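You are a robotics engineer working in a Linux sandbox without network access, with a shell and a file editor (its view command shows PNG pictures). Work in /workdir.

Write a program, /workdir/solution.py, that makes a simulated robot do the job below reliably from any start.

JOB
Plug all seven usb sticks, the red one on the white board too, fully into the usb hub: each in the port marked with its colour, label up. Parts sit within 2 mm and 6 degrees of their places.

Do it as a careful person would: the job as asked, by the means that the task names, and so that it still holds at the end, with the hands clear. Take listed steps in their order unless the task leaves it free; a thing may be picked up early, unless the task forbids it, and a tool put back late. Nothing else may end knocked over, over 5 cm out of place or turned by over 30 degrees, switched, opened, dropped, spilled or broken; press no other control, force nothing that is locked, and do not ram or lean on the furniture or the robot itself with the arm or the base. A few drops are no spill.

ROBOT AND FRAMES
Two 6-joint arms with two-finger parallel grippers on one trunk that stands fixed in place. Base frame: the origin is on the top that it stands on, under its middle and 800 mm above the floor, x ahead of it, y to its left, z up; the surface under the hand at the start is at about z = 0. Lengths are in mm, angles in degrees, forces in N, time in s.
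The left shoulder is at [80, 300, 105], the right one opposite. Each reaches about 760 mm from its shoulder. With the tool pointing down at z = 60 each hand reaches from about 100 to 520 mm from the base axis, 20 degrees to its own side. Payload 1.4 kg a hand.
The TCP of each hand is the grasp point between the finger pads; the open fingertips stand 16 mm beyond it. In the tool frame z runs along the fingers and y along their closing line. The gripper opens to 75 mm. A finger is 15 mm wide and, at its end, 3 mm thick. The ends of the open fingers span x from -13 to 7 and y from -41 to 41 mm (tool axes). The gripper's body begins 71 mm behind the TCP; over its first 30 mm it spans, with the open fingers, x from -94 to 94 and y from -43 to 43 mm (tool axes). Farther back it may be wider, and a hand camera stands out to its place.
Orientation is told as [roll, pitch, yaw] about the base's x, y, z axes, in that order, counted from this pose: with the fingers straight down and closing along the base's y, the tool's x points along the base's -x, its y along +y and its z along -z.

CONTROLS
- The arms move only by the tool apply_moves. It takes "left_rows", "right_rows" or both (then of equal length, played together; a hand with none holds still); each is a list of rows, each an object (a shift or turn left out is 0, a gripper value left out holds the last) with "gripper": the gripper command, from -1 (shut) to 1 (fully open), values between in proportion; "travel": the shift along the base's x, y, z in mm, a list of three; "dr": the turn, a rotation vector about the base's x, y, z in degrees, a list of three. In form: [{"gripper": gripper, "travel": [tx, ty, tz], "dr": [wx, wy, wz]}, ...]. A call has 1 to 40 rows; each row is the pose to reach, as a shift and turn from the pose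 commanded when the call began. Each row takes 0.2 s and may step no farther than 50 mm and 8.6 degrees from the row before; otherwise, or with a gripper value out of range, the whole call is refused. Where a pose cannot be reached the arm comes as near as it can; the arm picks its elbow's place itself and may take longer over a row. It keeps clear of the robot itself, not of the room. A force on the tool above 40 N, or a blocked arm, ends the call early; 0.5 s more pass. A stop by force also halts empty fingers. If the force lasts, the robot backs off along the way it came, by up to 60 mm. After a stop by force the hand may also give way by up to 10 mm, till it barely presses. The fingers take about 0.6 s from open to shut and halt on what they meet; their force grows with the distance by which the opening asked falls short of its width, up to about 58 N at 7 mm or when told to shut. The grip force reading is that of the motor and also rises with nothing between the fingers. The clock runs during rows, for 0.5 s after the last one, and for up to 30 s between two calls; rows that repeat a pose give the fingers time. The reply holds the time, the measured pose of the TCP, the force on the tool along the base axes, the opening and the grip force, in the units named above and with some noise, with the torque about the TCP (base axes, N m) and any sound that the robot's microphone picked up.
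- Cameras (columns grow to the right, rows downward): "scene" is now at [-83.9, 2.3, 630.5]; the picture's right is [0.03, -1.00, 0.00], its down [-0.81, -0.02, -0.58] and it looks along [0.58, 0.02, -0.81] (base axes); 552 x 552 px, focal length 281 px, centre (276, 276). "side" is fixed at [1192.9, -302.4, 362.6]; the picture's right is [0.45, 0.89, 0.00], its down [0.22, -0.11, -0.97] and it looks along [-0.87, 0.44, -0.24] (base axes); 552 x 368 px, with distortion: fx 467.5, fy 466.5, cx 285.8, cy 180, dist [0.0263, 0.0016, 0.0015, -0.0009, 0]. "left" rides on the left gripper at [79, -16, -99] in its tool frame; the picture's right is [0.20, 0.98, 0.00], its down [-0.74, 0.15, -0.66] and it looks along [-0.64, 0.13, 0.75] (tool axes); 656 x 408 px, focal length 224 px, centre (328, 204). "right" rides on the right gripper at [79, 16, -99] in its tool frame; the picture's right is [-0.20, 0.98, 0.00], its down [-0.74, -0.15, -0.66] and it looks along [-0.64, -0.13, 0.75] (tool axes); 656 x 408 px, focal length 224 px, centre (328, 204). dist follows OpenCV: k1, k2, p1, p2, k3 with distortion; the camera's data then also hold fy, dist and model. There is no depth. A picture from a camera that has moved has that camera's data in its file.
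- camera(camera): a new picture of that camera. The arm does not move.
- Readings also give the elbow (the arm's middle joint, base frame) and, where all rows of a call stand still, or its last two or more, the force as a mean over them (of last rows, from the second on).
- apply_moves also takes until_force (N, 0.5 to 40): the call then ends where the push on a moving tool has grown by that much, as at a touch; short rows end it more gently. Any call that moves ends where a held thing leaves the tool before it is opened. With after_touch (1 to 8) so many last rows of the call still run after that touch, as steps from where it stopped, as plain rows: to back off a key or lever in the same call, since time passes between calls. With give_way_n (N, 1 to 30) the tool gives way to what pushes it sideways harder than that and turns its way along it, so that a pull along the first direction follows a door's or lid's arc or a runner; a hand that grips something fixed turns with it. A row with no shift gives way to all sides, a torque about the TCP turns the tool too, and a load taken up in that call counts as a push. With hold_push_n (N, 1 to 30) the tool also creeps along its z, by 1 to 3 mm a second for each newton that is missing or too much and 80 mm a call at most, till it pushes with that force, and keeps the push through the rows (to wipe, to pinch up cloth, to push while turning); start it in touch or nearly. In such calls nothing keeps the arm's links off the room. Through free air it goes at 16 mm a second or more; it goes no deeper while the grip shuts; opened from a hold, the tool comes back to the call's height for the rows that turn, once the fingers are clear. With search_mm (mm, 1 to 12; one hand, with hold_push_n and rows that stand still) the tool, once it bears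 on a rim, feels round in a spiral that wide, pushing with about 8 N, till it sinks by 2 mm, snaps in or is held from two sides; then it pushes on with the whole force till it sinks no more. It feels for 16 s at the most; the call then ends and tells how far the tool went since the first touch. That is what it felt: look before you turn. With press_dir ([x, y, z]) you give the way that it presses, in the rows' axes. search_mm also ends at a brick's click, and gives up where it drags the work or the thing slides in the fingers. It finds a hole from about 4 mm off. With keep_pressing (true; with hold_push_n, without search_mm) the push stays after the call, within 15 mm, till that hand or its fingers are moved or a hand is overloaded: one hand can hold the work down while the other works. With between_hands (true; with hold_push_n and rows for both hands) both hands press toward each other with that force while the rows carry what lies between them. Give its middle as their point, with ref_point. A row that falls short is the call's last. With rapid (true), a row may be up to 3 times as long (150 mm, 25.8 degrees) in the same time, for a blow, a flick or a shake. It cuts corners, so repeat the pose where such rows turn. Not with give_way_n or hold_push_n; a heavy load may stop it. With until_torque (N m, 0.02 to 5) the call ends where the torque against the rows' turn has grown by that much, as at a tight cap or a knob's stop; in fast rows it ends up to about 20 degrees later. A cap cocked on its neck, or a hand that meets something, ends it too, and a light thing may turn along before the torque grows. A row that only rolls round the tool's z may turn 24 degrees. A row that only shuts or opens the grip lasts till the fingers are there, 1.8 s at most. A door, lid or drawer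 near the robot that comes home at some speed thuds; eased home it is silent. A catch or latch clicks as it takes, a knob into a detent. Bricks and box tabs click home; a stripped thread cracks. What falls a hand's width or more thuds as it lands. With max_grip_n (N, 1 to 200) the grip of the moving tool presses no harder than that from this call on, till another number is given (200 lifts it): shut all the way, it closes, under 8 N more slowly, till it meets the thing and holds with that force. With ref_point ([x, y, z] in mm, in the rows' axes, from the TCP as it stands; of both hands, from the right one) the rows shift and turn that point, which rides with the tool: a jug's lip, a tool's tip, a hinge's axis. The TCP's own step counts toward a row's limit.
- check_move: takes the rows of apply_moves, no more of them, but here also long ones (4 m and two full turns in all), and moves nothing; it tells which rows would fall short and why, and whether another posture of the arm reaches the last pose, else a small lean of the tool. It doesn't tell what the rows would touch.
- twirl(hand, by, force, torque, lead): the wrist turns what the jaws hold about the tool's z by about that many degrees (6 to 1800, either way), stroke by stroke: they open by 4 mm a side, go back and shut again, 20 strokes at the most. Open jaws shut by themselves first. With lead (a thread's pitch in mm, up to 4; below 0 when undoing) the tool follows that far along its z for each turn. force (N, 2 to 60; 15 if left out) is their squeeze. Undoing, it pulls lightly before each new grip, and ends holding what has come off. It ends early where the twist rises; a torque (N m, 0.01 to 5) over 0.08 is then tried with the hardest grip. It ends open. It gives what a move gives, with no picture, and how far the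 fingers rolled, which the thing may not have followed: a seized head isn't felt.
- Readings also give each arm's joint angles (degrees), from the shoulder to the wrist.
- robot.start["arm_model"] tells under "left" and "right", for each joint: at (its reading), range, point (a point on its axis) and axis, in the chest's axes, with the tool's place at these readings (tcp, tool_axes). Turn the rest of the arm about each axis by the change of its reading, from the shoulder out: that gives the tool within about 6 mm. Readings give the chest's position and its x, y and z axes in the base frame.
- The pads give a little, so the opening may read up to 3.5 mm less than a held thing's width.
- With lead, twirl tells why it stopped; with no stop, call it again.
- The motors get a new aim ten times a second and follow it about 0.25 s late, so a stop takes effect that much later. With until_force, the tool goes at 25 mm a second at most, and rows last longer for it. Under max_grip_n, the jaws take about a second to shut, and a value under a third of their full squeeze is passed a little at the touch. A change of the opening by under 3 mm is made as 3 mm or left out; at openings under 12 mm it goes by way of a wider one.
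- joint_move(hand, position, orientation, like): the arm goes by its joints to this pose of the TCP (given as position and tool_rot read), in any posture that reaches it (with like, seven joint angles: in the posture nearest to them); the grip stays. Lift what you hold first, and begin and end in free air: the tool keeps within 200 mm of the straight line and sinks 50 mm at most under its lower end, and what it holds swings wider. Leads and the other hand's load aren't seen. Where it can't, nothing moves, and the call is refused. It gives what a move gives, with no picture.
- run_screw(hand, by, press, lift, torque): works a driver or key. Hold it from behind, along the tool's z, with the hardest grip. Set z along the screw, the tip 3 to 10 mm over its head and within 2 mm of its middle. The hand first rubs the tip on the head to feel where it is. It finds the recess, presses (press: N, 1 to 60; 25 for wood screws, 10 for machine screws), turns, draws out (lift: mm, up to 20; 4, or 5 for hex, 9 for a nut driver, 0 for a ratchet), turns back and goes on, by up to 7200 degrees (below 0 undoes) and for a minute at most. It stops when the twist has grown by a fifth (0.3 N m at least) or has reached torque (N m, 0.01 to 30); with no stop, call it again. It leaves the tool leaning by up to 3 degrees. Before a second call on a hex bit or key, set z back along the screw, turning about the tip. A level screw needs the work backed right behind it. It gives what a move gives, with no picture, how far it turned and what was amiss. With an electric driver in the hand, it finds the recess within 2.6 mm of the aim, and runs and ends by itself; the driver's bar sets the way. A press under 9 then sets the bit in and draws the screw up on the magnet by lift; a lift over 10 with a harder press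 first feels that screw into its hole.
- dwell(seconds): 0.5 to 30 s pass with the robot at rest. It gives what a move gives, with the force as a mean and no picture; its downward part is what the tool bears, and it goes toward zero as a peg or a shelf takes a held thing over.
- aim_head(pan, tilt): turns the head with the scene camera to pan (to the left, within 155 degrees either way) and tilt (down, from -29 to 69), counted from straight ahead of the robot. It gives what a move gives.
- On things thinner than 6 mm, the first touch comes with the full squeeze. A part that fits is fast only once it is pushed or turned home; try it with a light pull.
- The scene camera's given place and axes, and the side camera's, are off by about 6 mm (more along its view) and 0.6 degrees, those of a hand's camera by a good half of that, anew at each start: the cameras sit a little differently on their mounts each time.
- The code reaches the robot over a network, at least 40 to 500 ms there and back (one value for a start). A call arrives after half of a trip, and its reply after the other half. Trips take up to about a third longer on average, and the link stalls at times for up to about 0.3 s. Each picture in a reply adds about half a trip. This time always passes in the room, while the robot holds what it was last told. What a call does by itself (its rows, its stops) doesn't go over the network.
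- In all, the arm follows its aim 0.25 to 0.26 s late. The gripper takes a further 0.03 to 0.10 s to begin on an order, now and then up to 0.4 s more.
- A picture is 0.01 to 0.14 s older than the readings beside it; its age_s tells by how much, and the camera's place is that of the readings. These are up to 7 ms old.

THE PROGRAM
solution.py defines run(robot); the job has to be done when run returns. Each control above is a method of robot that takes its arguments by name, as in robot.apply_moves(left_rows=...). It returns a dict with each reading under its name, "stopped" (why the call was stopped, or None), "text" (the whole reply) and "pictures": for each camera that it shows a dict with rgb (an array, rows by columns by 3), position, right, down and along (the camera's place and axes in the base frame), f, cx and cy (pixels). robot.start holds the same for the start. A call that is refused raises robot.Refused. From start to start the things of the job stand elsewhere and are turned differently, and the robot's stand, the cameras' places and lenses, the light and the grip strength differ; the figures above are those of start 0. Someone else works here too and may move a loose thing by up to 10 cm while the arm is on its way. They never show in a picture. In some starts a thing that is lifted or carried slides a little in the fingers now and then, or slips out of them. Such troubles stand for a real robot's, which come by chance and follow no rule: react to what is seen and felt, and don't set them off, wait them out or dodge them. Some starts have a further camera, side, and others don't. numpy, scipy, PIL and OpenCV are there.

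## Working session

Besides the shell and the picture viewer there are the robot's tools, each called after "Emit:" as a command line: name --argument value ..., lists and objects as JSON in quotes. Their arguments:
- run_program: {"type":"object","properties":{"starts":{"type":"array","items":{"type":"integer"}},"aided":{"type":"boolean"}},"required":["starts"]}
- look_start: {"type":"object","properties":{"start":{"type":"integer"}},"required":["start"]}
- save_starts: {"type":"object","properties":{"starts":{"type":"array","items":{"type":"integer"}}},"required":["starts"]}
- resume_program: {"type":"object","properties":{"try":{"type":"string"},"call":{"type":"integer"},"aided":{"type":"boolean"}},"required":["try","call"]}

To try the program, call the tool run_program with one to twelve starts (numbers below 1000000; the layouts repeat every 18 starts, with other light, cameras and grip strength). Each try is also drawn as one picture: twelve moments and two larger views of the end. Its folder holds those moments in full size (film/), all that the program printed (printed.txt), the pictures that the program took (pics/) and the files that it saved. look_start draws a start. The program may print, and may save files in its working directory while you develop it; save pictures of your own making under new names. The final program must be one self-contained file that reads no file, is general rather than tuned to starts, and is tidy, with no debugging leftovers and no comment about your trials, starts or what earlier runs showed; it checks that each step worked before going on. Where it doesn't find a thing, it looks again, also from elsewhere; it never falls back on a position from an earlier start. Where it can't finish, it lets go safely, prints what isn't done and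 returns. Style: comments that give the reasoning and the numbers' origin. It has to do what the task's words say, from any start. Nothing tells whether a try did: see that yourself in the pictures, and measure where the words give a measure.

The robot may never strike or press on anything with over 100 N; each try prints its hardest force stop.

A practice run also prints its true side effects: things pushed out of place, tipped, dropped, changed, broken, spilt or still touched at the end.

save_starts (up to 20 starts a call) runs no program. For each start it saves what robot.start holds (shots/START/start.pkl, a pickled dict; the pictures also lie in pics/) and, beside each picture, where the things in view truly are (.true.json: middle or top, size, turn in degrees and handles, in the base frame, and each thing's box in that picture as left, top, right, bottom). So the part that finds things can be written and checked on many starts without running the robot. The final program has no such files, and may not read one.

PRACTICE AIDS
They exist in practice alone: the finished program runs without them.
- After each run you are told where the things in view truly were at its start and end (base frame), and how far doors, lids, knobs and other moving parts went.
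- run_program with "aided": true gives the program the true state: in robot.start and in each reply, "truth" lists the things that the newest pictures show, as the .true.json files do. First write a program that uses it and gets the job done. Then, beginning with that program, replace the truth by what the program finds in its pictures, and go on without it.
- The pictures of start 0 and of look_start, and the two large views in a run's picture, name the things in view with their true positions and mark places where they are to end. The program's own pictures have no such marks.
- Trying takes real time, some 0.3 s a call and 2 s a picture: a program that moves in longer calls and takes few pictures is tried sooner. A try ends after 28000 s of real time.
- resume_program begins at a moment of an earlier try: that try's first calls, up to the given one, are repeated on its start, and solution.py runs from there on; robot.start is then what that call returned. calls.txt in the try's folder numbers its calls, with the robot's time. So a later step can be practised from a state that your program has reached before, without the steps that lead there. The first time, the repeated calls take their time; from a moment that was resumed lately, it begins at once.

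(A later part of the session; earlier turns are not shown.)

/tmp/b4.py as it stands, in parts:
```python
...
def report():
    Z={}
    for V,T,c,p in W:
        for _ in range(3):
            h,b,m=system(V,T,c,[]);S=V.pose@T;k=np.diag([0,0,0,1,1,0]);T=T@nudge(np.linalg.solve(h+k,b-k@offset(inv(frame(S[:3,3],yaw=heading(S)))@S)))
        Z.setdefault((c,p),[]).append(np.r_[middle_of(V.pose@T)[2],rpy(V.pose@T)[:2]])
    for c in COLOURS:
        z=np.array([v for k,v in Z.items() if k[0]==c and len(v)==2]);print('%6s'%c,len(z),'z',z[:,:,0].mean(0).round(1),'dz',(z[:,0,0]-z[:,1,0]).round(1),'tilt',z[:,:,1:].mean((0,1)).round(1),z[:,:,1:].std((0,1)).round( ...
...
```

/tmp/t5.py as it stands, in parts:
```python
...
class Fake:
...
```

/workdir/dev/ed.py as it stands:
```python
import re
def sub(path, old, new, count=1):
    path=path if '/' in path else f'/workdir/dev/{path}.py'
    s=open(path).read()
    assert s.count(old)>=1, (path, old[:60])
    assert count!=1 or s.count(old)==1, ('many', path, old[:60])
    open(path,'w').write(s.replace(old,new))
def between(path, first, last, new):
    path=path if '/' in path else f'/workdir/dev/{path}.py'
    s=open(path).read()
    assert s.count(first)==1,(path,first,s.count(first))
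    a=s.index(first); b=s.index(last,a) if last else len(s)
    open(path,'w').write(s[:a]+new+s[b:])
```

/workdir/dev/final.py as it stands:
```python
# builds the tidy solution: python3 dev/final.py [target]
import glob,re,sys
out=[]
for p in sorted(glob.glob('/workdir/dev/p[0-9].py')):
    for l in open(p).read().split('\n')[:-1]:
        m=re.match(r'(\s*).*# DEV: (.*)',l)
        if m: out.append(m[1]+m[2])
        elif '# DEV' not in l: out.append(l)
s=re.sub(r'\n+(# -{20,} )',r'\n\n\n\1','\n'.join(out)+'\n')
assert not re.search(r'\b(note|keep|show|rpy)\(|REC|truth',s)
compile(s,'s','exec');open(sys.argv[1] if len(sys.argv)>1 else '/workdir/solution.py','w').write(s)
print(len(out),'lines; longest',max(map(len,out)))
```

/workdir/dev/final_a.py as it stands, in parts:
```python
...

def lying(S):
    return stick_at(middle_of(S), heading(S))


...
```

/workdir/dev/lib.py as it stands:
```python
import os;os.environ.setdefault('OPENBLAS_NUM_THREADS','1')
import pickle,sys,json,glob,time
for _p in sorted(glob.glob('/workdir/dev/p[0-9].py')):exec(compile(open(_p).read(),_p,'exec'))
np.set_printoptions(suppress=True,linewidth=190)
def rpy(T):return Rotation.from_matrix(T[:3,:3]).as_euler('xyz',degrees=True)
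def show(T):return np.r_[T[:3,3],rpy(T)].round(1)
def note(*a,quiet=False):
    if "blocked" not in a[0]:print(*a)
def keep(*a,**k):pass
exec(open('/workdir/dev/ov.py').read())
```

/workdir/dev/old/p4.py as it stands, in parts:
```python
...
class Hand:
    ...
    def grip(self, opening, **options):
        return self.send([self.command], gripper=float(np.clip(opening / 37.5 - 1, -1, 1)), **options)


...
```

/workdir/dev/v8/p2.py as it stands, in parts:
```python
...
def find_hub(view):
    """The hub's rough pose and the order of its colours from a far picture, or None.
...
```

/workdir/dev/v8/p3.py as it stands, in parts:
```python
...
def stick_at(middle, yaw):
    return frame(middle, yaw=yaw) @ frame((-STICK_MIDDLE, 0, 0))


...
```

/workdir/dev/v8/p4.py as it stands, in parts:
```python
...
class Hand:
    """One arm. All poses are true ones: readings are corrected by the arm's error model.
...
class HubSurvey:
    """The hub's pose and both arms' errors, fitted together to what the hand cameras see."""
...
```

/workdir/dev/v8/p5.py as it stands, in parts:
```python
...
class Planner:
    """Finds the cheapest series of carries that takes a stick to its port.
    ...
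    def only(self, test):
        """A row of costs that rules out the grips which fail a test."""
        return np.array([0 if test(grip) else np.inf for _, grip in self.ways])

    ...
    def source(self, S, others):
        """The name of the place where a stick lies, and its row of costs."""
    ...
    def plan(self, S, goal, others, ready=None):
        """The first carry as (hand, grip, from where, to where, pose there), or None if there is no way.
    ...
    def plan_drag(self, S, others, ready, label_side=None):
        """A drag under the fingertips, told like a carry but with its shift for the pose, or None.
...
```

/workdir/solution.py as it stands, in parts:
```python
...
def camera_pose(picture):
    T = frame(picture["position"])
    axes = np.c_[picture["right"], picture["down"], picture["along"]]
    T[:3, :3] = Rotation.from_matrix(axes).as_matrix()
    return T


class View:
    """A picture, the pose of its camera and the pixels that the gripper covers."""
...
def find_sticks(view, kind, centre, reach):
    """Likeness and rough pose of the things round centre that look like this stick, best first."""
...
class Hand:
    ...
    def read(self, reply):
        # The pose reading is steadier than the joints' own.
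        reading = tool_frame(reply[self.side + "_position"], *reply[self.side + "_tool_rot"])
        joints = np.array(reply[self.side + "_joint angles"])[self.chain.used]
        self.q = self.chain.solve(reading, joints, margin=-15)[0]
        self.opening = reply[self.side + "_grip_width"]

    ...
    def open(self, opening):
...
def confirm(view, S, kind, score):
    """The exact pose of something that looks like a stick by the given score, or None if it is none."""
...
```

```bash
cd /workdir && cat > /tmp/r430.py <<'E'
exec(open('/workdir/dev/lib.py').read())
def load(d,n):
    j=json.load(open(d+n+'.json')); j['rgb']=cv2.imread(d+n+'.png')[...,::-1]
    return View(j,camera_pose(j))
o=[]
for n in ('487_right','494_right','518_right','592_right','609_right'):
    v=load('runs/034_start430/pics/',n);print(n)
    for score,S in find_sticks(v,'yellow',(162,-304,4),125): print(confirm(v,S,'yellow',score) is not None)
for n in ('238_right','316_right','408_right','548_right'):
    v=load('runs/034_start417/pics/',n);print(n)
    for score,S in find_sticks(v,'white',(316,-120,4),125): print(confirm(v,S,'white',score) is not None)
E
python3 /tmp/r430.py; sed -n 1225,1518p solution.py
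```

```text
487_right
  spot yellow 0.94 [ 159. -308.    4.] 105 (np.float64(0.15), np.float64(0.25), 'yellow', 0.9)
True
494_right
  spot yellow 0.92 [ 160. -307.    4.] 105 (np.float64(-0.01), np.float64(0.29), 'yellow', 0.91)
True
518_right
  spot yellow 0.93 [ 155. -308.    4.] 105 (np.float64(0.18), np.float64(0.25), 'yellow', 0.91)
True
  spot yellow 0.41 [ 164. -351.    4.] -81 (np.float64(-0.04), np.float64(0.72), 'yellow', 0.16)
False
592_right
  spot yellow 0.94 [ 159. -308.    4.] 105 (np.float64(0.06), np.float64(0.26), 'yellow', 0.9)
True
609_right
  spot yellow 0.94 [ 157. -307.    4.] 105 (np.float64(0.03), np.float64(0.22), 'yellow', 0.91)
True
238_right
  spot white 0.64 [ 314. -118.    5.] 45 (np.float64(0.29), np.float64(0.42), 'white', 0.52)
True
  spot white 0.44 [292. -17.   4.] 0 (np.float64(-0.05), np.float64(0.93), 'white', 0.06)
False
316_right
  spot white 0.61 [ 315. -119.    5.] 45 (np.float64(0.24), np.float64(0.43), 'white', 0.46)
True
  spot white 0.43 [324. -22.   4.] 60 (np.float64(0.01), np.float64(0.6), 'white', 0.3)
False
408_right
  spot white 0.6 [ 315. -117.    4.] 45 (np.float64(0.1), np.float64(0.43), 'white', 0.38)
True
548_right
  spot white 0.65 [ 313. -120.    5.] 45 (np.float64(0.42), np.float64(0.43), 'white', 0.65)
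True


class Grip:
    """A way to hold a stick; pose is the tool's pose in the stick's frame.

    At turn 0 the fingers' wedges point toward the plug, at 180 toward the tail, and at 90 either
    way the fingers close on the stick's ends. A rolled grip pinches two opposite long edges of
    the body, which friction holds up to about 45 degrees. It lets the wrist stand aside where
    a port lies close in front of the arm's foot. Where even the fingers have no room there, they
    hold the stick some mm farther ahead, and may then get it only part way in. A stick that lies
    close to an arm's foot is taken by whichever end is farther from it.

    A grip's use is to carry, only to push on a stick that is in its port, or to turn one over.
    """

    def __init__(self, turn, pitch, roll=0, ahead=0, use="carry"):
        self.roll, self.endwise, self.use = roll, abs(turn) == 90, use
        self.part_way = roll != 0 and ahead > 0 and pitch > -20
        self.opening, self.release = (75, 70) if self.endwise else (30, 27) if roll else (40, 28)
        self.widths = (50, 60) if self.endwise else (16, 23)
        # At turn 0 the hold is just so far back that the wedges stay off the hub's upper edge.
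        x = STICK_MIDDLE if self.endwise else -17 if turn else np.clip(-34 - pitch / 2 - abs(roll) / 5, -37, -31)
        # The fingertips' rounded ends touch the ground 1.5 mm before their outlines would.
        depth = 2 + 0.13 * abs(roll) - 1.5 * (use == "push") if roll else BODY_HALF_HEIGHT - 1.25
        tool = tool_frame((0, 0, 0), 0, pitch, turn)
        pad = carry(tool, TIP - (pitch / 10, 0, 0))
        tool[:3, 3] = x + ahead - pad[0], -pad[1], -depth - carry(tool, BLADE)[:, 2].min()
        self.pose = frame(roll=roll) @ tool
        # A stroke stands a flat stick on its long side. The hand can swing no farther without
        # meeting the hub with its wedges at one end or the table with its camera at the other.
        self.stroke = on_edge(frame(), 84 * np.sign(turn))
        self.cost = (abs(pitch + 8) / 80 + abs(roll) / 40 + max(0, abs(roll) - 32) / 10 * (use == "carry")
                     + abs(ahead) / 20 + 0.6 * self.endwise)

    def at_port(self, port, depth, y=0, z=0):
        """The pose to bring the stick to, for its plug's tip at a point of a port's frame.

        The first 5 mm of a port have play. Till then a steeply rolled hand also swings the stick's
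        tail aside and up, which gains as much room for the camera as 8 more degrees of roll would.
        Where the tail would come down on an arm's foot, it is swung the more the farther out it is.
        """
        tight = self.roll != 0 and clearance(on_axis(port, -8), STICK_AXIS, PLATES) < 10
        share = np.clip((10 - depth) / 5, 0, 1) * (tight or abs(self.roll) > 28)
        swing = 6 * share + 2 * max(0, -depth) * tight
        return port @ frame((depth, y, z), 0, 4 * share, swing * np.sign(self.roll)) @ inv(PLUG_TIP)


class Poke:
    """The shut fingertips set on a stick's top at x, to drag it. In the planning it stands for a grip."""

    opening = release = roll = 0

    def __init__(self, x, turn, roll, pitch):
        self.pose = frame(yaw=turn) @ tool_frame((0, 0, 0), roll, pitch)
        self.pose[:2, 3] = (x, 0) - carry(self.pose, TIP - (pitch / 10, 0, 0))[:2]
        self.pose[2, 3] = BODY_HALF_HEIGHT - carry(self.pose, fingers(BLADE, 0))[..., 2].min()
        self.cost = (abs(roll) + abs(pitch + 8)) / 80 + abs(x + 20) / 40


GRIPS = ([Grip(turn, pitch) for turn in (0, 180, 90, -90) for pitch in (18, 6, -8, -18, -28, -36, -42)]
         + [Grip(turn, pitch, 0, ahead) for turn, ahead in ((0, 15), (0, 29), (180, 9), (180, -16))
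            for pitch in (27, 18, 6, -8)]
         + [Grip(0, pitch, side * roll) for side in (1, -1) for roll in (16, 24) for pitch in (-14, -7, 0, 6)]
         + [Grip(0, pitch, 24, ahead) for pitch, ahead in ((-21, 8), (-14, 8), (-14, 11))]
         # Steep grips roll to the left, where the lower finger can pass the hub's end.
         + [Grip(0, pitch, 31) for pitch in (-14, -7, 0)]
         + [Grip(0, pitch, roll, -1) for roll in (-31, -33.5, -36, -38.5, -41, -44) for pitch in (0, 3, 6)]
         + [Grip(0, pitch, roll, -4, "push") for roll in (-31, -36, -41, -46) for pitch in (0, 4)]
         + [Grip(turn, 28, use="turn") for turn in (90, -90)])
POKES = [Poke(x, turn, *lean) for x in (-36, -20, -4) for turn in range(0, 360, 30)
         for lean in ((0, -8), (0, 18), (0, -35), (25, 0), (-25, 0), (45, 0), (-45, 0))]


class Planner:
    """Finds the cheapest series of carries that takes a stick to its port.

    No one grip serves for every stick, and neither arm reaches everywhere, so a stick may be
    put down on the hub's top, a place known to be clear, and taken again another way. Costs
    count in carries; a row of them holds one for each hand and grip.
    """

    def __init__(self, hub):
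        self.hub = hub
        self.ways = [(hand, grip) for hand in hub.hands for grip in GRIPS]
        self.doubts, self.reachable = {}, set()
        self.hub_block = hub.pose @ frame((HUB_SIZE[0] / 2, 0, 0)), (HUB_SIZE[0] / 2, HUB_SIZE[1] / 2, HUB_SIZE[2]), 0
        ys = np.arange(-135, 136, 30)
        # The stick's weight acts about 19 mm behind its front face.
        flat = [frame((HUB_SIZE[0] / 2, y, ON_HUB), yaw=yaw) @ frame((19, 0, 0))
                for y in ys for yaw in range(0, 360, 30)]
        # For a rolled grip the tail lies aslant over the front edge, so that one finger can pass below it.
        edge = [frame((0, y - 10 * np.sign(yaw), ON_HUB), yaw=yaw) @ frame((27, 0, 0))
                for y in ys for yaw in (-55, -45, 45)]
        self.places = hub.pose @ np.array(flat + edge)
        self.costs = self.reach_costs(self.places) + self.room_costs(self.places, [])
        self.costs[len(flat):] += np.tile((0.3, 0.15, 0.15), len(ys))[:, None]
        self.costs[len(flat):] += self.only(lambda grip: grip.use != "turn")

    def only(self, test):
        """A row of costs that rules out the grips which fail a test."""
        return np.array([0 if test(grip) else np.inf for _, grip in self.ways])

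    def reach_costs(self, sticks, grips=GRIPS):
        """Rows of costs for being near the limits of an arm."""
        tools, rows = sticks[:, None] @ np.array([grip.pose for grip in grips]), []
        for hand in self.hub.hands:
            q, miss = hand.joints_for(tools)
            slack = np.minimum(q - hand.chain.low, hand.chain.high - q)
            camera = (tools @ hand.mount)[..., :2, 3]
            cost = (np.maximum(0, 1 - slack / 12) ** 2).sum(-1) + [grip.cost for grip in grips]
            # The camera must keep about 100 mm from the arm's foot and 60 from the trunk.
            for centre, room in ((hand.chain.foot, 135), ((0, 0), 95)):
                cost += np.maximum(0, room - np.linalg.norm(camera - centre, axis=-1)) / 60
            cost += np.maximum(0, -hand.outward * tools[..., 1, 3]) / 250
            # The robot judges by its readings whether the arm clears the trunk's post, and they can be 20 mm off.
            joints = hand.chain.forward(q + hand.bend(q))[1][..., 2:, :2]
            from_post = np.linalg.norm(np.linspace(joints[..., :-1, :], joints[..., 1:, :], 9), axis=-1).min((0, -1))
            rows.append(np.where((miss < 0.5) & (from_post > 68), cost + np.maximum(0, 100 - from_post) / 40, np.inf))
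        return np.hstack(rows)

    def room_costs(self, sticks, others, grips=GRIPS, ported=False):
        """Rows of costs for coming near the table, the trunk, the hub and other sticks."""
        blocks, rooms = [TABLE, *TRUNK, *PLATES, self.hub_block, *map(stick_block, others)], []
        for grip in grips:
            # Level fingertips are meant to touch what the stick lies on, so they count as lifted a little.
            tools = raised(sticks @ grip.pose, 0 if ported or grip.roll else 5)
            openings = (20, grip.release) if ported else (grip.opening,)
            rooms.append(clearance(tools, np.vstack([hand_points(opening) for opening in openings]), blocks))
        room = np.stack(rooms, -1)
        return np.tile(np.where(room > 0, np.maximum(0, 1 - room / 4.5) * 0.7, np.inf), 2)

    def sight_costs(self, S, grips=GRIPS):
        """The row of costs for the hub hiding a stick from the camera of a hand that comes down to it."""
        cameras = np.array([(back(S @ grip.pose, 50) @ hand.mount)[:3, 3] for hand in self.hub.hands for grip in grips])
        T, half, _ = self.hub_block
        lines = carry(inv(T), np.linspace(carry(S, STICK_AXIS)[:, None], cameras, 25))
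        return 1.5 * (np.abs(lines) < half).all(-1).any(0).mean(0)

    def stroke_costs(self, sticks, others):
        """Rows of costs for the far end of the stroke, in the grips that turn a stick over."""
        rows = np.zeros((len(sticks), len(self.ways)))
        # Fingers that shut across the hub's top would grip the hub instead of the stick.
        across = (sticks[:, 2, 3] > 35) & (np.abs(sticks[:, :3, 0] @ self.hub.pose[:3, 0]) > 0.6)
        for k, grip in enumerate(GRIPS):
            if grip.use == "turn":
                ends = sticks @ grip.stroke
                rows[:, k::len(GRIPS)] = self.reach_costs(ends, [grip]) + self.room_costs(ends, others, [grip])
                rows[across, k::len(GRIPS)] = np.inf
        return rows

    def source(self, S, others):
        """The name of the place where a stick lies, and its row of costs."""
        for k, place in enumerate(self.places):
            if np.linalg.norm(middle_of(place) - middle_of(S)) < 6 and abs(wrap(heading(place) - heading(S))) < 8:
                return k, self.costs[k]
        level = above_table(S)
        row = (self.reach_costs(S[None]) + self.room_costs(level[None], others))[0] + self.sight_costs(level)
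        # Wide open fingers may meet something unknown; rolled ones would meet what the stick lies on.
        return place_name(S), row + [np.inf if grip.roll else 2.0 * grip.endwise for _, grip in self.ways]

    def port_costs(self, seat, others, again=False):
        """The row of costs at a port. A first push may end with the fingers on the hub, if the stick is half in."""
        home, half = self.room_costs(np.array([seat, on_axis(seat, 6.5)]), others, ported=True)
        row = self.reach_costs(seat[None])[0] + (3 * home if again else np.minimum(home, half + 0.7))
        return row + self.only(lambda grip: not grip.endwise and grip.pose[0, 0] < 0)

    def way_to_port(self, colour, others, depth):
        """The best hand and grip for a stick that is part way in its port."""
        seat = self.hub.pose @ self.hub.port(colour)
        row = self.port_costs(seat, others, True) + self.doubt_costs((colour, "again"), self.ways)
        for way in np.argsort(row)[:np.isfinite(row).sum()]:
            hand, grip = self.ways[way]
            if self.in_reach(hand, grip, [on_axis(seat, depth - 1), on_axis(seat, PLUG_LENGTH + 3)], PUSH):
                return hand, grip
        raise Trouble("no hand gets to the port")

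    def doubt(self, place, hand, grip, cost=1.5):
        """Makes a way of holding less likely to be chosen again at a place."""
        self.doubts[place, hand, grip] = self.doubts.get((place, hand, grip), 0) + cost

    def doubt_costs(self, place, ways):
        return np.array([self.doubts.get((place, *way), 0) for way in ways])

    def plan(self, S, goal, others, ready=None):
        """The first carry as (hand, grip, from where, to where, pose there), or None if there is no way.

        The goal is the colour of a port, or "over" for a stick that has to be turned over. The other
        places are named as in source. The carry ready, for which a hand is already over the stick,
        is preferred.
        """
        start, first = self.source(S, others)
        names, poses = [*range(len(self.places)), start, goal], [*self.places, S, S]
        rows = np.vstack([self.costs, first, self.only(lambda grip: grip.use == "turn")])
        if goal == "over":
            rows[:-1] += self.stroke_costs(np.array(poses[:-1]), others) + self.only(lambda grip: grip.use != "push")
        else:
            poses[-1] = self.hub.pose @ self.hub.port(goal)
            rows[-1] = self.port_costs(poses[-1], others)
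            rows += self.only(lambda grip: grip.use == "carry")
        rows[-2] -= [0.4 * (way == ready) for way in self.ways]
        for other in others:
            if other[2, 3] > 35:
                rows[:-2][np.linalg.norm(self.places[:, :3, 3] - other[:3, 3], axis=1) < 110] = np.inf
        while True:
            carries = self.cheapest(rows + [self.doubt_costs(name, self.ways) for name in names])
            if carries is None:
                return None
            # The robot's own check has the last word; the port is the likeliest to fail it.
            stops = [(node, way) for way, *nodes in carries for node in nodes if names[node] != "over"][::-1]
            for node, way in stops:
                if (names[node], way) not in self.reachable:
                    if not (self.can_plug if names[node] == goal else self.can_take)(*self.ways[way], poses[node]):
                        self.doubt(names[node], *self.ways[way], np.inf)
                        break
                    self.reachable.add((names[node], way))
            else:
                way, _, end = carries[0]
                return (*self.ways[way], start, names[end], poses[end])

    @staticmethod
    def cheapest(rows):
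        """The carries (way, from, to) that lead from the last row but one to the last, five at most."""
        total, steps = np.full(len(rows), np.inf), []
        total[-2] = 0
        for _ in range(5):
            taken = total[:, None] + rows + 1
            brought = taken.min(0) + rows
            total = brought.min(1)
            steps.append((taken.argmin(0), brought.argmin(1), total[-1]))
            total[-2:] = np.inf
        count = int(np.argmin([cost for _, _, cost in steps]))
        if not np.isfinite(steps[count][2]):
            return None
        carries, end = [], len(rows) - 1
        for origins, ways, _ in steps[count::-1]:
            carries.insert(0, (ways[end], origins[ways[end]], end))
            end = carries[0][1]
        return carries

    def plan_drag(self, S, others, ready, label_side=None):
        """A drag under the fingertips, told like a carry but with its shift for the pose, or None.

        A flat stick is dragged 60 mm toward open ground. One that stands on its edge is pulled
        over, if there is room then away from its label_side, so that the label comes up.
        """
        standing, level, start = label_side is not None, above_table(S), place_name(S)
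        shifts = np.array([(S @ frame(yaw=yaw))[:3, 0] for yaw in range(0, 360, 30)]) * (25 if standing else 60)
        strokes = np.array([[frame(share * shift) @ level for share in (0, 0.5, 1)] for shift in shifts])
        # No grip gets within some 85 mm of an arm's axis, and pins stand behind the hub.
        shunned = [*((frame((*hand.chain.foot, 0)), (0, 0, 100), 85) for hand in self.hub.hands),
                   (self.hub.pose @ frame((130, 0, 0)), (40, HUB_SIZE[1] / 2, 20), 0)]
        room = np.minimum(60, clearance(strokes, STICK_AXIS, [*TRUNK, *PLATES, self.hub_block, *shunned,
                                                             *map(stick_block, others)]))
        useful = np.abs(shifts @ S[:3, 1]) > 20 if standing else room[:, 2] > room[:, 0] + 10
        useful &= room.min(1) > min(room[0, 0], 12) - 2
        if not useful.any():
            return None
        shifts, strokes = shifts[useful], raised(strokes[useful], EDGE_RISE * standing)
        worth = 1.5 * (shifts @ label_side > 0) if standing else -room[useful, 2] / 20
        poses, ways = strokes.reshape(-1, 4, 4), [(hand, poke) for hand in self.hub.hands for poke in POKES]
        rows = self.reach_costs(poses, POKES) + self.room_costs(poses, others, POKES)
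        rows = rows.reshape(len(shifts), 3, -1).max(1)
        rows += (worth[:, None] + self.sight_costs(level, POKES) + self.doubt_costs(start, ways)
                 - [0.4 * (way == ready) for way in ways])
        for way in np.argsort(rows.min(0))[:min(40, np.isfinite(rows.min(0)).sum())]:
            k = rows[:, way].argmin()
            if self.in_reach(*ways[way], strokes[k][::-1]):
                return (*ways[way], start, "aside", shifts[k])
            self.doubt(start, *ways[way], np.inf)
        return None

    def can_take(self, hand, grip, S):
        spots = [S @ frame((x, y, 0)) for x, y in ((-3, 0), (0, 3), (0, -3), (3, 0))]
        return (self.in_reach(hand, grip, spots)
                and (grip.use != "turn" or self.in_reach(hand, grip, spots @ grip.stroke)))

    def can_plug(self, hand, grip, port):
        spots = (-7, 0), (-1, 4), (-1, -4), (PLUG_LENGTH + 3, 0)
        return self.in_reach(hand, grip, [grip.at_port(port, *spot) for spot in spots], PUSH)

    def in_reach(self, hand, grip, sticks, push=0):
        """Whether the robot gets a stick to these poses, and can then push it on or else draw the hand back."""
        tools = np.array(sticks) @ grip.pose
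        path = hand.joints_for(tools)[0]
        if push:
            path = np.vstack([path, path[-1] + hand.lead(path[-1], sticks[-1][:3, 3], push * sticks[-1][:3, 0])])
        else:
            path = np.vstack([path, hand.line(back(tools[-1], 70), start=path[-1])])
        # The other arm may be what is in the way.
        return (hand.route(tools[0], path) is not None
                or hand.partner.park() and hand.route(tools[0], path) is not None)


# ---------------------------------------------------------------------------- the job
```

```bash
cd /workdir && grep -l "Planner(" /tmp/t*.py | tail -n 4; sed -n 40,80p dev/ov.py; echo; cat $(grep -l "plan_drag" /tmp/t*.py | tail -n 1); sed -n 1178,1224p solution.py; grep -n -i "yellow" runs/031_start304/notes.txt | head -12
```

```text
/tmp/t49.py
/tmp/t5.py
        V.file=PICS.setdefault(d,picmap(d) if d not in PICS else None)[k['call']];V.rgb=cv2.imread(V.file)[...,::-1].astype(np.float32);out.append(V)
    return out
PICS={}
def picmap(d):
    L=pickle.load(open(d+'/log.pkl','rb'));calls=[o['call'] for n,k,o in L if n=='camera']
    files=sorted((f for f in glob.glob(d+'/pics/*.png') if not os.path.basename(f).startswith('000_')),key=lambda f:int(os.path.basename(f).split('_')[0]))
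    return dict(zip(calls,files))
def overlay(V,T,colour,half=(60,60),sc=3,gamma=.7,draw=True):
    uv=V.project(T,(-15,0,0));im=crop(255*(np.clip(V.rgb,0,255)/255)**gamma,uv,half,sc).copy();o=np.round(uv)-half
    if draw:
        for (x0,x1,hw,z) in((-BODY_LENGTH,0,BODY_HALF_WIDTH,4),(0,PLUG_LENGTH,PLUG_HALF_WIDTH,1.9),(LABEL_X-13.3,LABEL_X+13.3,6.8,4)):
            for p in(V.project(T,[(x0,hw,z),(x1,hw,z),(x1,-hw,z),(x0,-hw,z)])-o+.5)*sc-.5:cv2.circle(im,tuple(np.round(p).astype(int).tolist()),1,(255,0,255),-1)
    cv2.putText(im,str(getattr(V,'call','')),(3,14),0,.5,(255,255,0));return im
def near_truth(V,S):
    t=[x for x in V.truth or [] if x['name']=='usb stick'];return min(t,key=lambda x:np.linalg.norm(x['centre']-middle_of(S))) if t else None
def calviews(run):
    """the calibration views of a run, per hand, as (hand, [views])"""
    d=rundir(run);L=pickle.load(open(d+'/log.pkl','rb'));rb=Replay(L);hands=[Hand(rb,s) for s in('left','right')];pm=picmap(d);out={h:[] for h in hands};scenes=[]
    for n,k,o in L[1:]:
        if 'left_position' in o:
            for h in hands:h.read(o)
        if n=='camera':
            o['pictures'][k['camera']]['rgb']=cv2.imread(pm[o['call']])[...,::-1]
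            if k['camera']=='scene':
                p=o['pictures']['scene'];scenes.append(View(p,camera_pose(p)))
                if out[hands[1]]:break
            else:
                h=hands[k['camera']=='right'];rb.pic=o;V=h.look();V.q=h.q;V.reply=o;V.opening=h.opening;out[h].append(V)
    return out,scenes[0],rb

exec(open('/tmp/t5.py').read().split("if __name__")[0])
for s,cases in ((2,[((104,255,4),155,0),((150,318,4),0,0),((156,346,4),60,0),((291,48,4),100,0),((57,53,4),30,0),((228,139,ON_HUB),20,1)]),(13,[((148,86,4),-77,1)])):
    st=pickle.load(open(f'/workdir/shots/{s}/start.pkl','rb'));rb=Fake(st);hands=[Hand(rb,x) for x in('left','right')]
    p=st['pictures']['scene'];hub=HubSurvey(hands,*find_hub(View(p,camera_pose(p))))
    P=Planner(hub);P.in_reach=fake_reach
    for m,yaw,e in cases:
        S=stick_at(m,yaw);t0=time.time();print(m,yaw,'stand'*e)
        if not e:P.plan(S,'green',[]) or print(' no plan')
        P.plan_drag(S,[],None,S[:3,1] if e else None) or print(' no drag');print('  ',round(time.time()-t0,1))
# ---------------------------------------------------------------------------- planning

PUSH = 18.0  # N; these plugs are home at about 14
ON_HUB = HUB_SIZE[2] + 4.25  # height of the middle of a stick that lies on the hub
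# Things in the way are blocks: a frame, three half sizes and a radius by which the outline is widened.
TABLE = frame((0, 0, -100)), (2000, 2000, 100), 0
# The trunk's foot, clamp and post as the hand cameras show them, with 5 mm to spare.
TRUNK = [(frame(), (0, 0, height), radius) for radius, height in ((65, 45), (52, 80), (30, 600))]
# The plates that the arms stand on.
PLATES = [(frame((60, y, 0)), (36, 100, 21), 0) for y in (300, -300)]
STICK_AXIS = np.array([(x, 0, 0) for x in (-BODY_LENGTH, STICK_MIDDLE, PLUG_LENGTH)])


def hand_points(opening):
    """Points along the edges of both fingers and of the gripper's body, and on the camera."""
    roots = np.array([(10, 0, -55), (10, 23, -55), (-50, 0, -38), (-50, 12, -38)])
    fronts = np.array([(-92, 0, -47), (-92, 23, -47)])
    edges = [np.linspace(a, b, 8).reshape(-1, 3)
             for a, b in ((BLADE[:4], BLADE[4:]), (BLADE[4:], roots), (roots[2:], fronts))]
    body = [(-94, y, z) for y in (-43, -14, 14, 43) for z in (-71, -101)]
    return np.vstack([*fingers(np.vstack(edges), opening), body, (94, -25, -85), (94, 0, -85), (94, 25, -85)])


def clearance(poses, points, blocks):
    """How far the points of a body keep from some blocks, for a stack of its poses."""
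    def distance(beyond):
        return np.linalg.norm(np.maximum(beyond, 0), axis=-1) + np.minimum(beyond.max(-1), 0)

    least = np.full(poses.shape[:-2], np.inf)
    for T, half, radius in blocks:
        beyond = np.abs(carry_each(inv(T) @ poses, points)) - half
        outline = distance(beyond[..., :2]) - radius
        least = np.minimum(least, distance(np.stack([outline, beyond[..., 2]], -1)).min(-1))
    return least


def stick_block(S):
    return S @ frame((STICK_MIDDLE, 0, 0)), ((BODY_LENGTH + PLUG_LENGTH) / 2, BODY_HALF_WIDTH, BODY_HALF_HEIGHT), 0


def above_table(S):
    """Far from the hub an arm's heights can be 10 mm off, but no stick lies below the table."""
    return raised(S, max(0, BODY_HALF_HEIGHT - S[2, 3]))


def place_name(S):
    return tuple(np.round(np.r_[middle_of(S)[:2], heading(S)] / 15))
22:  61   203 leads yellow [(0.33, 359.0, 186.0, 90), (0.2, 164.0, -308.0, 111), (0.0, 337.0, 264.0, -60)]
139: 252   703   plan [('left', (0, -8, 0), 'yellow')]
140: 255   711 !! lost yellow it is not where it seemed to be
147: 256   719   plan [('right', (180, 6, 0), [-75.0, 0.0]), ('left', (0, -8, 0), 'yellow')]
148: 259   728   spot yellow 0.88 [ 161. -307.    4.] 111 ((0.01), (0.33), 'yellow', 0.69)
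149: 259   728 yellow right (180, 6, 0) to 24
153: 260   730 !! yellow right (180, 6, 0) 24 the hand does not get to its place
160: 262   733   plan [('right', (180, 6, 0), [-75.0, 0.0]), ('left', (0, -8, 0), 'yellow')]
161: 265   742   spot yellow 0.87 [ 161. -307.    5.] 111 ((0.04), (0.33), 'yellow', 0.69)
162: 265   742 yellow right (180, 6, 0) to 24
166: 266   744 !! yellow right (180, 6, 0) 24 the hand does not get to its place
168: 268   747   plan [('right', (180, 18, 0), [-75.0, 0.0]), ('left', (0, -8, 0), 'yellow')]
```

```bash
cd /workdir && sed -n 1,25p /tmp/t5.py; cat > /tmp/t66.py <<'E'
exec(open('/tmp/t5.py').read().split("if __name__")[0])
def note(*a,**k):pass
for s,m,yaw in ((16,(162,-304,4),109),(17,(146,-344,4),116),(2,(137,-240,4),-10)):
    st=pickle.load(open(f'/workdir/shots/{s}/start.pkl','rb'));rb=Fake(st);hands=[Hand(rb,x) for x in('left','right')]
    p=st['pictures']['scene'];hub=HubSurvey(hands,*find_hub(View(p,camera_pose(p))))
    P=Planner(hub);P.in_reach=lambda *a,**k:True
    out=np.array(m[:2])-hands[1].chain.foot;out=out/np.linalg.norm(out)
    for dr in (4,0,-4,-8,-12,-16):
        S=stick_at(np.array(m)+(*(dr*out),0),yaw);row=P.source(S,[])[1]
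        a=P.plan(S,'yellow',[]);b=P.plan_drag(S,[],None)
        print(s,dr,'finite',np.isfinite(row+P.only(lambda g:g.use=='carry')).sum(),'plan',a and (a[1].name),'drag',b and b[4].round())
E
python3 /tmp/t66.py; sed -n 140,175p runs/031_start304/notes.txt | cut -c1-170
```

```text
exec(open('/workdir/dev/lib.py').read())
class Fake:
    def __init__(s,st):s.start=st
    def check_move(s,**k):return {'text':'ok'}
def truth(s):
    seen={}
    for f in sorted(glob.glob(f'/workdir/shots/{s}/pics/*.true.json')):
        d=json.load(open(f));items=d if isinstance(d,list) else d.get('things',d)
        for t in items:
            if 'usb' in t['name']:seen[tuple(t['centre'])]=t
    return list(seen.values())
def fake_reach(hand,grip,sticks,push=0):
    T=np.array(sticks)@grip.pose;c=(T@hand.mount)[:,:2,3]
    if push and hand.side=="left" and T[0,1,3]>200 and T[0,0,3]<107:return False
    return np.linalg.norm(c-hand.chain.foot,axis=1).min()>float(os.environ.get('R',77)) and np.linalg.norm(c,axis=1).min()>60
if __name__=='__main__':
  for s in map(int,sys.argv[1:]):
    st=pickle.load(open(f'/workdir/shots/{s}/start.pkl','rb'));rb=Fake(st);hands=[Hand(rb,x) for x in('left','right')]
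    p=st['pictures']['scene'];hub=HubSurvey(hands,*find_hub(View(p,camera_pose(p))))
    t0=time.time();P=Planner(hub);P.in_reach=fake_reach;print(s,hub.place.round(),round(time.time()-t0,1),np.isfinite(P.costs).mean().round(2))
    others=[]
    for c,t in zip(COLOURS,truth(s)):
        if c in('red','white') or os.environ.get('ALL'):P.plan(tpose(t),c,others) or print('NONE',c)
        if c=='red':print('again',[(d,P.way_to_port(c,others,d)[1].name) for d in (7,10.5)])
        others.append(hub.pose@hub.port(c))
16 4 finite 33 plan (0, -8, 0) drag [57. 20.  0.]
16 0 finite 33 plan (0, -8, 0) drag [57. 20.  0.]
16 -4 finite 33 plan (0, -8, 0) drag [57. 20.  0.]
16 -8 finite 33 plan (0, -8, 0) drag [57. 20.  0.]
16 -12 finite 33 plan (0, -8, 0) drag [57. 20.  0.]
16 -16 finite 34 plan (0, -8, 0) drag [57. 20.  0.]
17 4 finite 30 plan (0, 18, 0) drag [60. -4.  0.]
17 0 finite 30 plan (0, 18, 0) drag [60. -4.  0.]
17 -4 finite 30 plan (0, 18, 0) drag [60. -4.  0.]
17 -8 finite 29 plan (0, 18, 0) drag [60. -4.  0.]
17 -12 finite 29 plan (0, 6, 0) drag [60. -4.  0.]
17 -16 finite 28 plan (0, 6, 0) drag [60. -4.  0.]
2 4 finite 29 plan (0, -8, 0) drag [39. 46.  0.]
2 0 finite 20 plan (0, -8, 0) drag [39. 46.  0.]
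2 -4 finite 19 plan (0, -8, 0) drag [39. 46.  0.]
2 -8 finite 18 plan (0, -8, 0) drag [39. 46.  0.]
2 -12 finite 16 plan (0, -8, 0) drag [39. 46.  0.]
2 -16 finite 13 plan (0, -8, 0) drag [39. 46.  0.]
 255   711 !! lost yellow it is not where it seemed to be
 256   719    blocked ((11.0), (-21.0), (7.0)) right (0, -8, 0)
 256   719    blocked ((11.0), (-21.0), (7.0)) right (0, 6, 0)
 256   719    blocked ((11.0), (-21.0), (7.0)) right (180, -8, 0)
 256   719    blocked ((11.0), (-21.0), (7.0)) right (180, -18, 0)
 256   719    blocked ((11.0), (-21.0), (7.0)) right (180, -28, 0)
 256   719    blocked ((11.0), (-21.0), (7.0)) right (0, 18, 0)
 256   719   plan [('right', (180, 6, 0), [-75.0, 0.0]), ('left', (0, -8, 0), 'yellow')]
 259   728   spot yellow 0.88 [ 161. -307.    4.] 111 ((0.01), (0.33), 'yellow', 0.69)
 259   728 yellow right (180, 6, 0) to 24
 259   728    dropped rows [3 4 5 6 7 8] of 9
 260   730    dropped rows [0 1 2 3 4 5] of 6
 260   730    dropped rows [0 1 2 3 4 5] of 6
 260   730 !! yellow right (180, 6, 0) 24 the hand does not get to its place
 262   733    blocked ((11.0), (-20.0), (7.0)) right (0, -8, 0)
 262   733    blocked ((11.0), (-20.0), (7.0)) right (0, 6, 0)
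 262   733    blocked ((11.0), (-20.0), (7.0)) right (180, -8, 0)
 262   733    blocked ((11.0), (-20.0), (7.0)) right (180, -18, 0)
 262   733    blocked ((11.0), (-20.0), (7.0)) right (180, -28, 0)
 262   733    blocked ((11.0), (-20.0), (7.0)) right (0, 18, 0)
 262   733   plan [('right', (180, 6, 0), [-75.0, 0.0]), ('left', (0, -8, 0), 'yellow')]
 265   742   spot yellow 0.87 [ 161. -307.    5.] 111 ((0.04), (0.33), 'yellow', 0.69)
 265   742 yellow right (180, 6, 0) to 24
 265   742    dropped rows [2 3 4 5 6 7] of 8
 266   744    dropped rows [0 1 2 3 4 5] of 6
 266   744    dropped rows [0 1 2 3 4 5] of 6
 266   744 !! yellow right (180, 6, 0) 24 the hand does not get to its place
 268   747    blocked ((11.0), (-20.0), (7.0)) right (180, -36, 0)
 268   747   plan [('right', (180, 18, 0), [-75.0, 0.0]), ('left', (0, -8, 0), 'yellow')]
 271   755   spot yellow 0.88 [ 160. -307.    6.] 111 ((0.09), (0.3), 'yellow', 0.7)
 271   755 yellow right (180, 18, 0) to 24
 274   761   inspect yellow 0.7 ((0.3), ([ 0.4, -1.1, -0.4, -0.1,  0.1, -0.1]))
 275   764   ground 5 2.2 z 5.3 [ 1.6 -5.7  8.6]
 280   772   grasp [-0.7 -0.4 -0.7  0.1 -0.2  0. ] 18.6 [-0.6 -1.1 -0.2]
 289   796   load yellow 0.57 None ((0.43), ([-1.1, -0.3,  0.6,  0. , -1.4, -0.3]))
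 289   796     hub None
```

```bash
cd /workdir && cat runs/02[4-9]*/notes.txt runs/03[0-2]*/notes.txt | grep ' ground ' | awk '{print $5}' | python3 -c "
import sys,numpy as np
a=np.array([float(x) for x in sys.stdin]);print(len(a),np.percentile(a,(0,1,50,99,100)),np.sort(a)[-14:])"; grep -B3 -A3 -E ' ground [0-9]+ (1[2-9]|[2-9][0-9])\.' runs/02[4-9]*/notes.txt runs/03[0-2]*/notes.txt | cut -c1-150 | head -50; grep -n -A12 'def feel_ground' dev/p6.py
```

```text
498 [-19.6   -11.835  -0.4     3.5     9.5  ] [2.9 2.9 3.  3.1 3.2 3.2 3.3 3.5 3.5 3.5 3.7 3.7 6.2 9.5]
309:    def feel_ground(self, hand, grip, S):
310-        """How much higher than thought a stick lies, from touching the ground beside it with some 4 N."""
311-        for press in (5, 11, 17):
312-            hand.glide(raised(S @ grip.pose, -press), 6)
313-            rise = (carry(hand.pose, TIP) - carry(S @ grip.pose, TIP))[2]
314-            note("  ground", press, round(rise, 1), "z", round(S[2, 3] + rise, 1), hand.force, quiet=True)  # DEV
315-            if rise > 2.5 - press:
316-                hand.follow(hand.line(raised(S @ grip.pose, rise + 3)))
317-                return rise
318-        raise Trouble("the fingers find no ground")
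319-
320-    def grasp(self, hand, grip, S, press):
321-        """Goes down to a stick, press mm beyond touching what it lies on, and shuts gently on it."""
```

```bash
cd /workdir && python3 - <<'E'
import sys; sys.path.insert(0,'dev')
from ed import *
sub('p6','''            if rise > 2.5 - press:
                hand.follow''','''            # An arm's heights are 10 mm off at most, so beyond that it has not come down.
            if rise > 15:
                break
            if rise > 2.5 - press:
                hand.follow''')
E
sed -n '/def carry_on/,$p' dev/p6.py
```

```text
    def carry_on(self, colour):
        """One carry of a stick toward its port."""
        hand, grip, start, place, pose = self.approach(colour)
        note(colour, hand.side, grip.name, "to", place, quiet=True)  # DEV
        try:
            if place == "aside":
                self.drag(hand, colour, grip, pose)
                return
            self.pick_up(hand, colour, grip)
            if place == colour:
                port = self.enter(hand, colour, grip)
                self.push_home(hand, colour, grip, port, (PUSH / 2,) if grip.part_way else (PUSH, PUSH + 2))
                self.check_port(hand, colour)
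            elif place == "over":
                self.turn_over(hand, colour, grip)
            else:
                self.put_down(hand, colour, grip, pose)
        except Trouble as trouble:
            note("!!", colour, hand.side, grip.name, place, str(trouble)[:110])  # DEV
            if not isinstance(trouble, Moved):
                self.planner.doubt(start if hand.held is None else place, hand, grip, 0.6)
            self.recover(hand, colour, grip)

    def plug(self, colour):
        """Takes one step after the other till the stick is seen to be home. Without trouble, three are enough."""
        for _ in range(12):
            if self.seated(colour):
                return
            try:
                if colour in self.depths:
                    self.push_again(colour)
                else:
                    if colour not in self.sticks:
                        self.sticks[colour] = self.search(colour)
                    self.carry_on(colour)
            except Lost as trouble:  # DEV: except Lost:
                note("!! lost", colour, trouble)  # DEV
                S = self.sticks.pop(colour, frame())
                if S[2, 3] > 35 and colour not in self.strays:
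                    self.strays[colour] = self.sticks[colour] = S
                    self.doubt_side(colour)
            except Trouble as trouble:  # DEV: except Trouble:
                note("!! trouble", colour, str(trouble)[:110])  # DEV
                self.empty_hands()

    def run(self):
        self.measure_hub()
        self.survey()
        for colour in COLOURS:
            if self.leads_for(colour):
                self.sticks[colour] = self.leads[colour].pop(0)

        def under_ports(colour):
            x, y, _ = carry(inv(self.hub.pose), middle_of(self.sticks.get(colour, frame((1000, 0, 0)))))
            return -120 < x < 0 and abs(y) < HUB_SIZE[1] / 2 + 40

        # Sticks that lie in front of the hub go first, before plugged ones stand out over them.
        for colour in sorted(self.hub.order, key=under_ports, reverse=True):
            self.plug(colour)
        # What is left gets a second turn, now that the others are out of its way.
        self.planner.doubts.clear()
        for colour in self.hub.order:
            self.plug(colour)


def run(robot):
    robot = Recorder(robot)  # DEV
    job = Job(robot)
    try:
        job.run()
    except Trouble as trouble:
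        print("Stopped:", trouble)
    except BaseException:  # DEV
        robot.save(); raise  # DEV
    job.empty_hands()
    for hand in job.hands:
        with contextlib.suppress(Trouble):
            hand.park()
    missing = [colour for colour in COLOURS if not job.seated(colour)]
    print("Not plugged in: " + ", ".join(missing) if missing else "All seven sticks are plugged in.")
    print({c[:2]: round(float(d), 1) for c, d in job.depths.items()})  # DEV
    robot.save()  # DEV
```

```bash
cd /workdir && python3 - <<'E'
import sys; sys.path.insert(0,'dev')
from ed import *
sub('p6','''            note("!!", colour, hand.side, grip.name, place, str(trouble)[:110])  # DEV
''','''            note("!!", colour, hand.side, grip.name, place, str(trouble)[:110])  # DEV
            report(colour, trouble)
''')
sub('p6','''            except Lost as trouble:  # DEV: except Lost:
                note("!! lost", colour, trouble)  # DEV
''','''            except Lost as trouble:
                note("!! lost", colour, trouble)  # DEV
                report(colour, trouble)
''')
sub('p6','''            except Trouble as trouble:  # DEV: except Trouble:
                note("!! trouble", colour, str(trouble)[:110])  # DEV
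''','''            except Trouble as trouble:
                note("!! trouble", colour, str(trouble)[:110])  # DEV
                report(colour, trouble)
''')
sub('p6','''def lying(S):
''','''def report(colour, trouble):
    print(f"The {colour} stick needs another go: {trouble}")


def lying(S):
''')
E
python3 dev/final.py && cp solution.py dev/final_b.py && diff dev/final_a.py solution.py; python3 -c "import solution"; python3 -m pyflakes solution.py 2>/dev/null
```

```text
2102 lines; longest 120
1535a1536,1539
> def report(colour, trouble):
>     print(f"The {colour} stick needs another go: {trouble}")
> 
> 
1550a1555,1561
> def overexposed(view, T):
>     """Whether most of the top of the stick at T is as bright as the camera can tell."""
>     top = [(x, y, BODY_HALF_HEIGHT) for x in range(-36, -3, 4) for y in (-6, 0, 6)]
>     uv = view.project(T, top).astype(np.float32)
>     return np.median(cv2.remap(view.rgb, uv[None], None, cv2.INTER_NEAREST).mean(-1)) > 249
> 
> 
1559a1571,1573
>         if kind == "white" and overexposed(view, fit[0]):
>             # Glare leaves as little as a tenth of the thin lettering, so the outline has to fit well instead.
>             sure = sure or fit[1] > 0.08 and close > 0.3 and fit[2] < 0.55
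1805a1820,1822
>             # An arm's heights are 10 mm off at most, so beyond that it has not come down.
>             if rise > 15:
>                 break
2030a2048
>             report(colour, trouble)
2047c2065,2066
<             except Lost:
---
>             except Lost as trouble:
>                 report(colour, trouble)
2052c2071,2072
<             except Trouble:
---
>             except Trouble as trouble:
>                 report(colour, trouble)
```

Emit:
run_program --starts '[417,430]'

```text
start 417: the program ran to its end; ended at 1140 s after 681 calls; force stops 0; side effects: none; picture: runs/035_start417/film.png
truly, at the start (base frame, mm): usb stick middle [668.0, 342.0, 17.0], turned -96.0 degrees; usb stick middle [316.0, -120.0, 4.0], turned -136.0 degrees; usb stick middle [455.0, -117.0, 4.0], turned -48.0 degrees; usb stick middle [386.0, -219.0, 4.0], turned 21.0 degrees; usb stick middle [461.0, -26.0, 4.0], turned -71.0 degrees; usb stick middle [176.0, -145.0, 4.0], turned -39.0 degrees; usb stick middle [449.0, -251.0, 4.0], turned 74.0 degrees; crimp pin middle [404.0, 294.0, 3.0], turned -59.0 degrees; bench scale middle [425.0, -400.0, 9.0], turned -90.0 degrees; camera target plate middle [514.0, 281.0, 14.0], turned -98.0 degrees; bench scale tare button middle [339.0, -455.0, 19.0], slid to -0.0 (shut 0.0, open 2.0); copier power key middle [590.0, -366.0, 46.0], slid to -0.0 (shut 0.0, open 2.0); dowel pin middle [416.0, 91.0, 29.0], turned -90.0 degrees; dowel pin middle [364.0, 91.0, 29.0], turned -90.0 degrees; red test lead middle [395.0, 494.0, 3.0]; copier copy key middle [590.0, -410.0, 46.0], slid to -0.0 (shut 0.0, open 2.0)
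truly, at the end (base frame, mm): usb stick middle [702.0, 281.0, 17.0], turned -96.0 degrees; usb stick middle [243.0, 222.0, 23.0], turned 180.0 degrees; usb stick middle [243.0, 176.0, 23.0], turned -180.0 degrees; usb stick middle [243.0, 130.0, 23.0], turned -180.0 degrees; usb stick middle [243.0, 84.0, 23.0], turned -180.0 degrees; usb stick middle [243.0, 38.0, 23.0], turned -180.0 degrees; usb stick middle [243.0, -8.0, 23.0], turned -180.0 degrees; bench scale tare button middle [339.0, -455.0, 19.0], slid to -0.0 (shut 0.0, open 2.0); bench scale middle [425.0, -400.0, 9.0], turned -90.0 degrees; red test lead middle [395.0, 494.0, 3.0]; crimp pin middle [404.0, 294.0, 3.0], turned -59.0 degrees; steel parts dish middle [390.0, -590.0, 21.0], turned -90.0 degrees; copier copy key middle [590.0, -410.0, 46.0], slid to -0.0 (shut 0.0, open 2.0); copier power key middle [590.0, -366.0, 46.0], slid to -0.0 (shut 0.0, open 2.0); copier check key middle [590.0, -450.0, 46.0], slid to -0.0 (shut 0.0, open 2.0); camera target plate middle [514.0, 281.0, 14.0], turned -98.0 degrees
truly, parts that move: bench scale tare button slides from 0 (shut) to 2 (open) mm: -0 at the start, -0 to -0 on the way, -0 at the end; copier power key slides from 0 (shut) to 2 (open) mm: -0 at the start, -0 to -0 on the way, -0 at the end; copier copy key slides from 0 (shut) to 2 (open) mm: -0 at the start, -0 to -0 on the way, -0 at the end; copier erase key slides from 0 (shut) to 2 (open) mm: -0 at the start, -0 to -0 on the way, -0 at the end; copier check key slides from 0 (shut) to 2 (open) mm: -0 at the start, -0 to -0 on the way, -0 at the end; pendant reverse key slides from 0 (shut) to 2 (open) mm: -0 at the start, -0 to -0 on the way, -0 at the end; pendant stop key slides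 from 0 (shut) to 2 (open) mm: -0 at the start, -0 to -0 on the way, -0 at the end; pendant minus key slides from 0 (shut) to 2 (open) mm: -0 at the start, -0 to -0 on the way, -0 at the end
The red stick needs another go: it is no longer under the hand
The red stick needs another go: there is no way to take it to its port
The red stick needs another go: there is no way to take it to its port
The red stick needs another go: there is no way to take it to its port
The red stick needs another go: it is not where it seemed to be
The red stick needs another go: there is no way to take it to its port
The red stick needs another go: it is nowhere to be seen
The red stick needs another go: it is nowhere to be seen
The red stick needs another go: it is nowhere to be seen
The red stick needs another go: it is nowhere to be seen
The red stick needs another go: it is nowhere to be seen
The red stick needs another go: it is nowhere to be seen
The orange stick needs another go: stopped in row 19 (right hand): the held thing left the tool; the commanded pose is now the measured one
The red stick needs another go: it is nowhere to be seen
The red stick needs another go: it is nowhere to be seen
The red stick needs another go: it is nowhere to be seen
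The red stick needs another go: it is nowhere to be seen
The red stick needs another go: it is nowhere to be seen
The red stick needs another go: it is nowhere to be seen
The red stick needs another go: it is nowhere to be seen
The red stick needs another go: it is nowhere to be seen
The red stick needs another go: it is nowhere to be seen
The red stick needs another go: it is nowhere to be seen
The red stick needs another go: it is nowhere to be seen
The red stick needs another go: it is nowhere to be seen
Not plugged in: red

start 430: the program ran to its end; ended at 857 s after 549 calls; force stops 0; side effects: none; picture: runs/035_start430/film.png
truly, at the start (base frame, mm): usb stick middle [623.0, 301.0, 17.0], turned -80.0 degrees; usb stick middle [246.0, -249.0, 4.0], turned 45.0 degrees; usb stick middle [371.0, -104.0, 4.0], turned 92.0 degrees; usb stick middle [364.0, 183.0, 4.0], turned -92.0 degrees; usb stick middle [334.0, -197.0, 4.0], turned 44.0 degrees; usb stick middle [162.0, -304.0, 4.0], turned -71.0 degrees; usb stick middle [400.0, -290.0, 4.0], turned 97.0 degrees; crimp pin middle [354.0, 244.0, 3.0], turned -59.0 degrees; camera target plate middle [491.0, 200.0, 14.0], turned -82.0 degrees; bench scale middle [375.0, -450.0, 9.0], turned -90.0 degrees; red test lead middle [345.0, 444.0, 3.0]; white plastic board middle [606.0, 355.0, 6.0], turned -81.0 degrees; bench scale tare button middle [289.0, -505.0, 19.0], slid to -0.0 (shut 0.0, open 2.0); copier check key middle [540.0, -500.0, 46.0], slid to -0.0 (shut 0.0, open 2.0); dowel pin middle [366.0, 41.0, 29.0], turned -90.0 degrees; stick copier middle [580.0, -480.0, 23.0], turned -90.0 degrees
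truly, at the end (base frame, mm): usb stick middle [193.0, 218.0, 23.0], turned -180.0 degrees; usb stick middle [193.0, 172.0, 23.0], turned 180.0 degrees; usb stick middle [193.0, 126.0, 23.0], turned -180.0 degrees; usb stick middle [193.0, 80.0, 23.0], turned -180.0 degrees; usb stick middle [193.0, 34.0, 23.0], turned 180.0 degrees; usb stick middle [193.0, -12.0, 23.0], turned 180.0 degrees; usb stick middle [193.0, -58.0, 23.0], turned 180.0 degrees; bench scale middle [375.0, -450.0, 9.0], turned -90.0 degrees; red test lead middle [345.0, 444.0, 3.0]; bench scale tare button middle [289.0, -505.0, 19.0], slid to -0.0 (shut 0.0, open 2.0); copier power key middle [540.0, -416.0, 46.0], slid to -0.0 (shut 0.0, open 2.0); copier copy key middle [540.0, -460.0, 46.0], slid to -0.0 (shut 0.0, open 2.0); crimp pin middle [354.0, 244.0, 3.0], turned -59.0 degrees; copier check key middle [540.0, -500.0, 46.0], slid to -0.0 (shut 0.0, open 2.0); copier erase key middle [540.0, -540.0, 46.0], slid to -0.0 (shut 0.0, open 2.0); stick copier middle [580.0, -480.0, 23.0], turned -90.0 degrees
truly, parts that move: bench scale tare button slides from 0 (shut) to 2 (open) mm: -0 at the start, -0 to -0 on the way, -0 at the end; copier check key slides from 0 (shut) to 2 (open) mm: -0 at the start, -0 to -0 on the way, -0 at the end; copier power key slides from 0 (shut) to 2 (open) mm: -0 at the start, -0 to -0 on the way, -0 at the end; copier copy key slides from 0 (shut) to 2 (open) mm: -0 at the start, -0 to -0 on the way, -0 at the end; copier erase key slides from 0 (shut) to 2 (open) mm: -0 at the start, -0 to -0 on the way, -0 at the end; pendant reverse key slides from 0 (shut) to 2 (open) mm: -0 at the start, -0 to -0 on the way, -0 at the end; pendant minus key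 slides from 0 (shut) to 2 (open) mm: -0 at the start, -0 to -0 on the way, -0 at the end; pendant stop key slides from 0 (shut) to 2 (open) mm: -0 at the start, -0 to -0 on the way, -0 at the end
The yellow stick needs another go: the hand does not get to its place
All seven sticks are plugged in.
```

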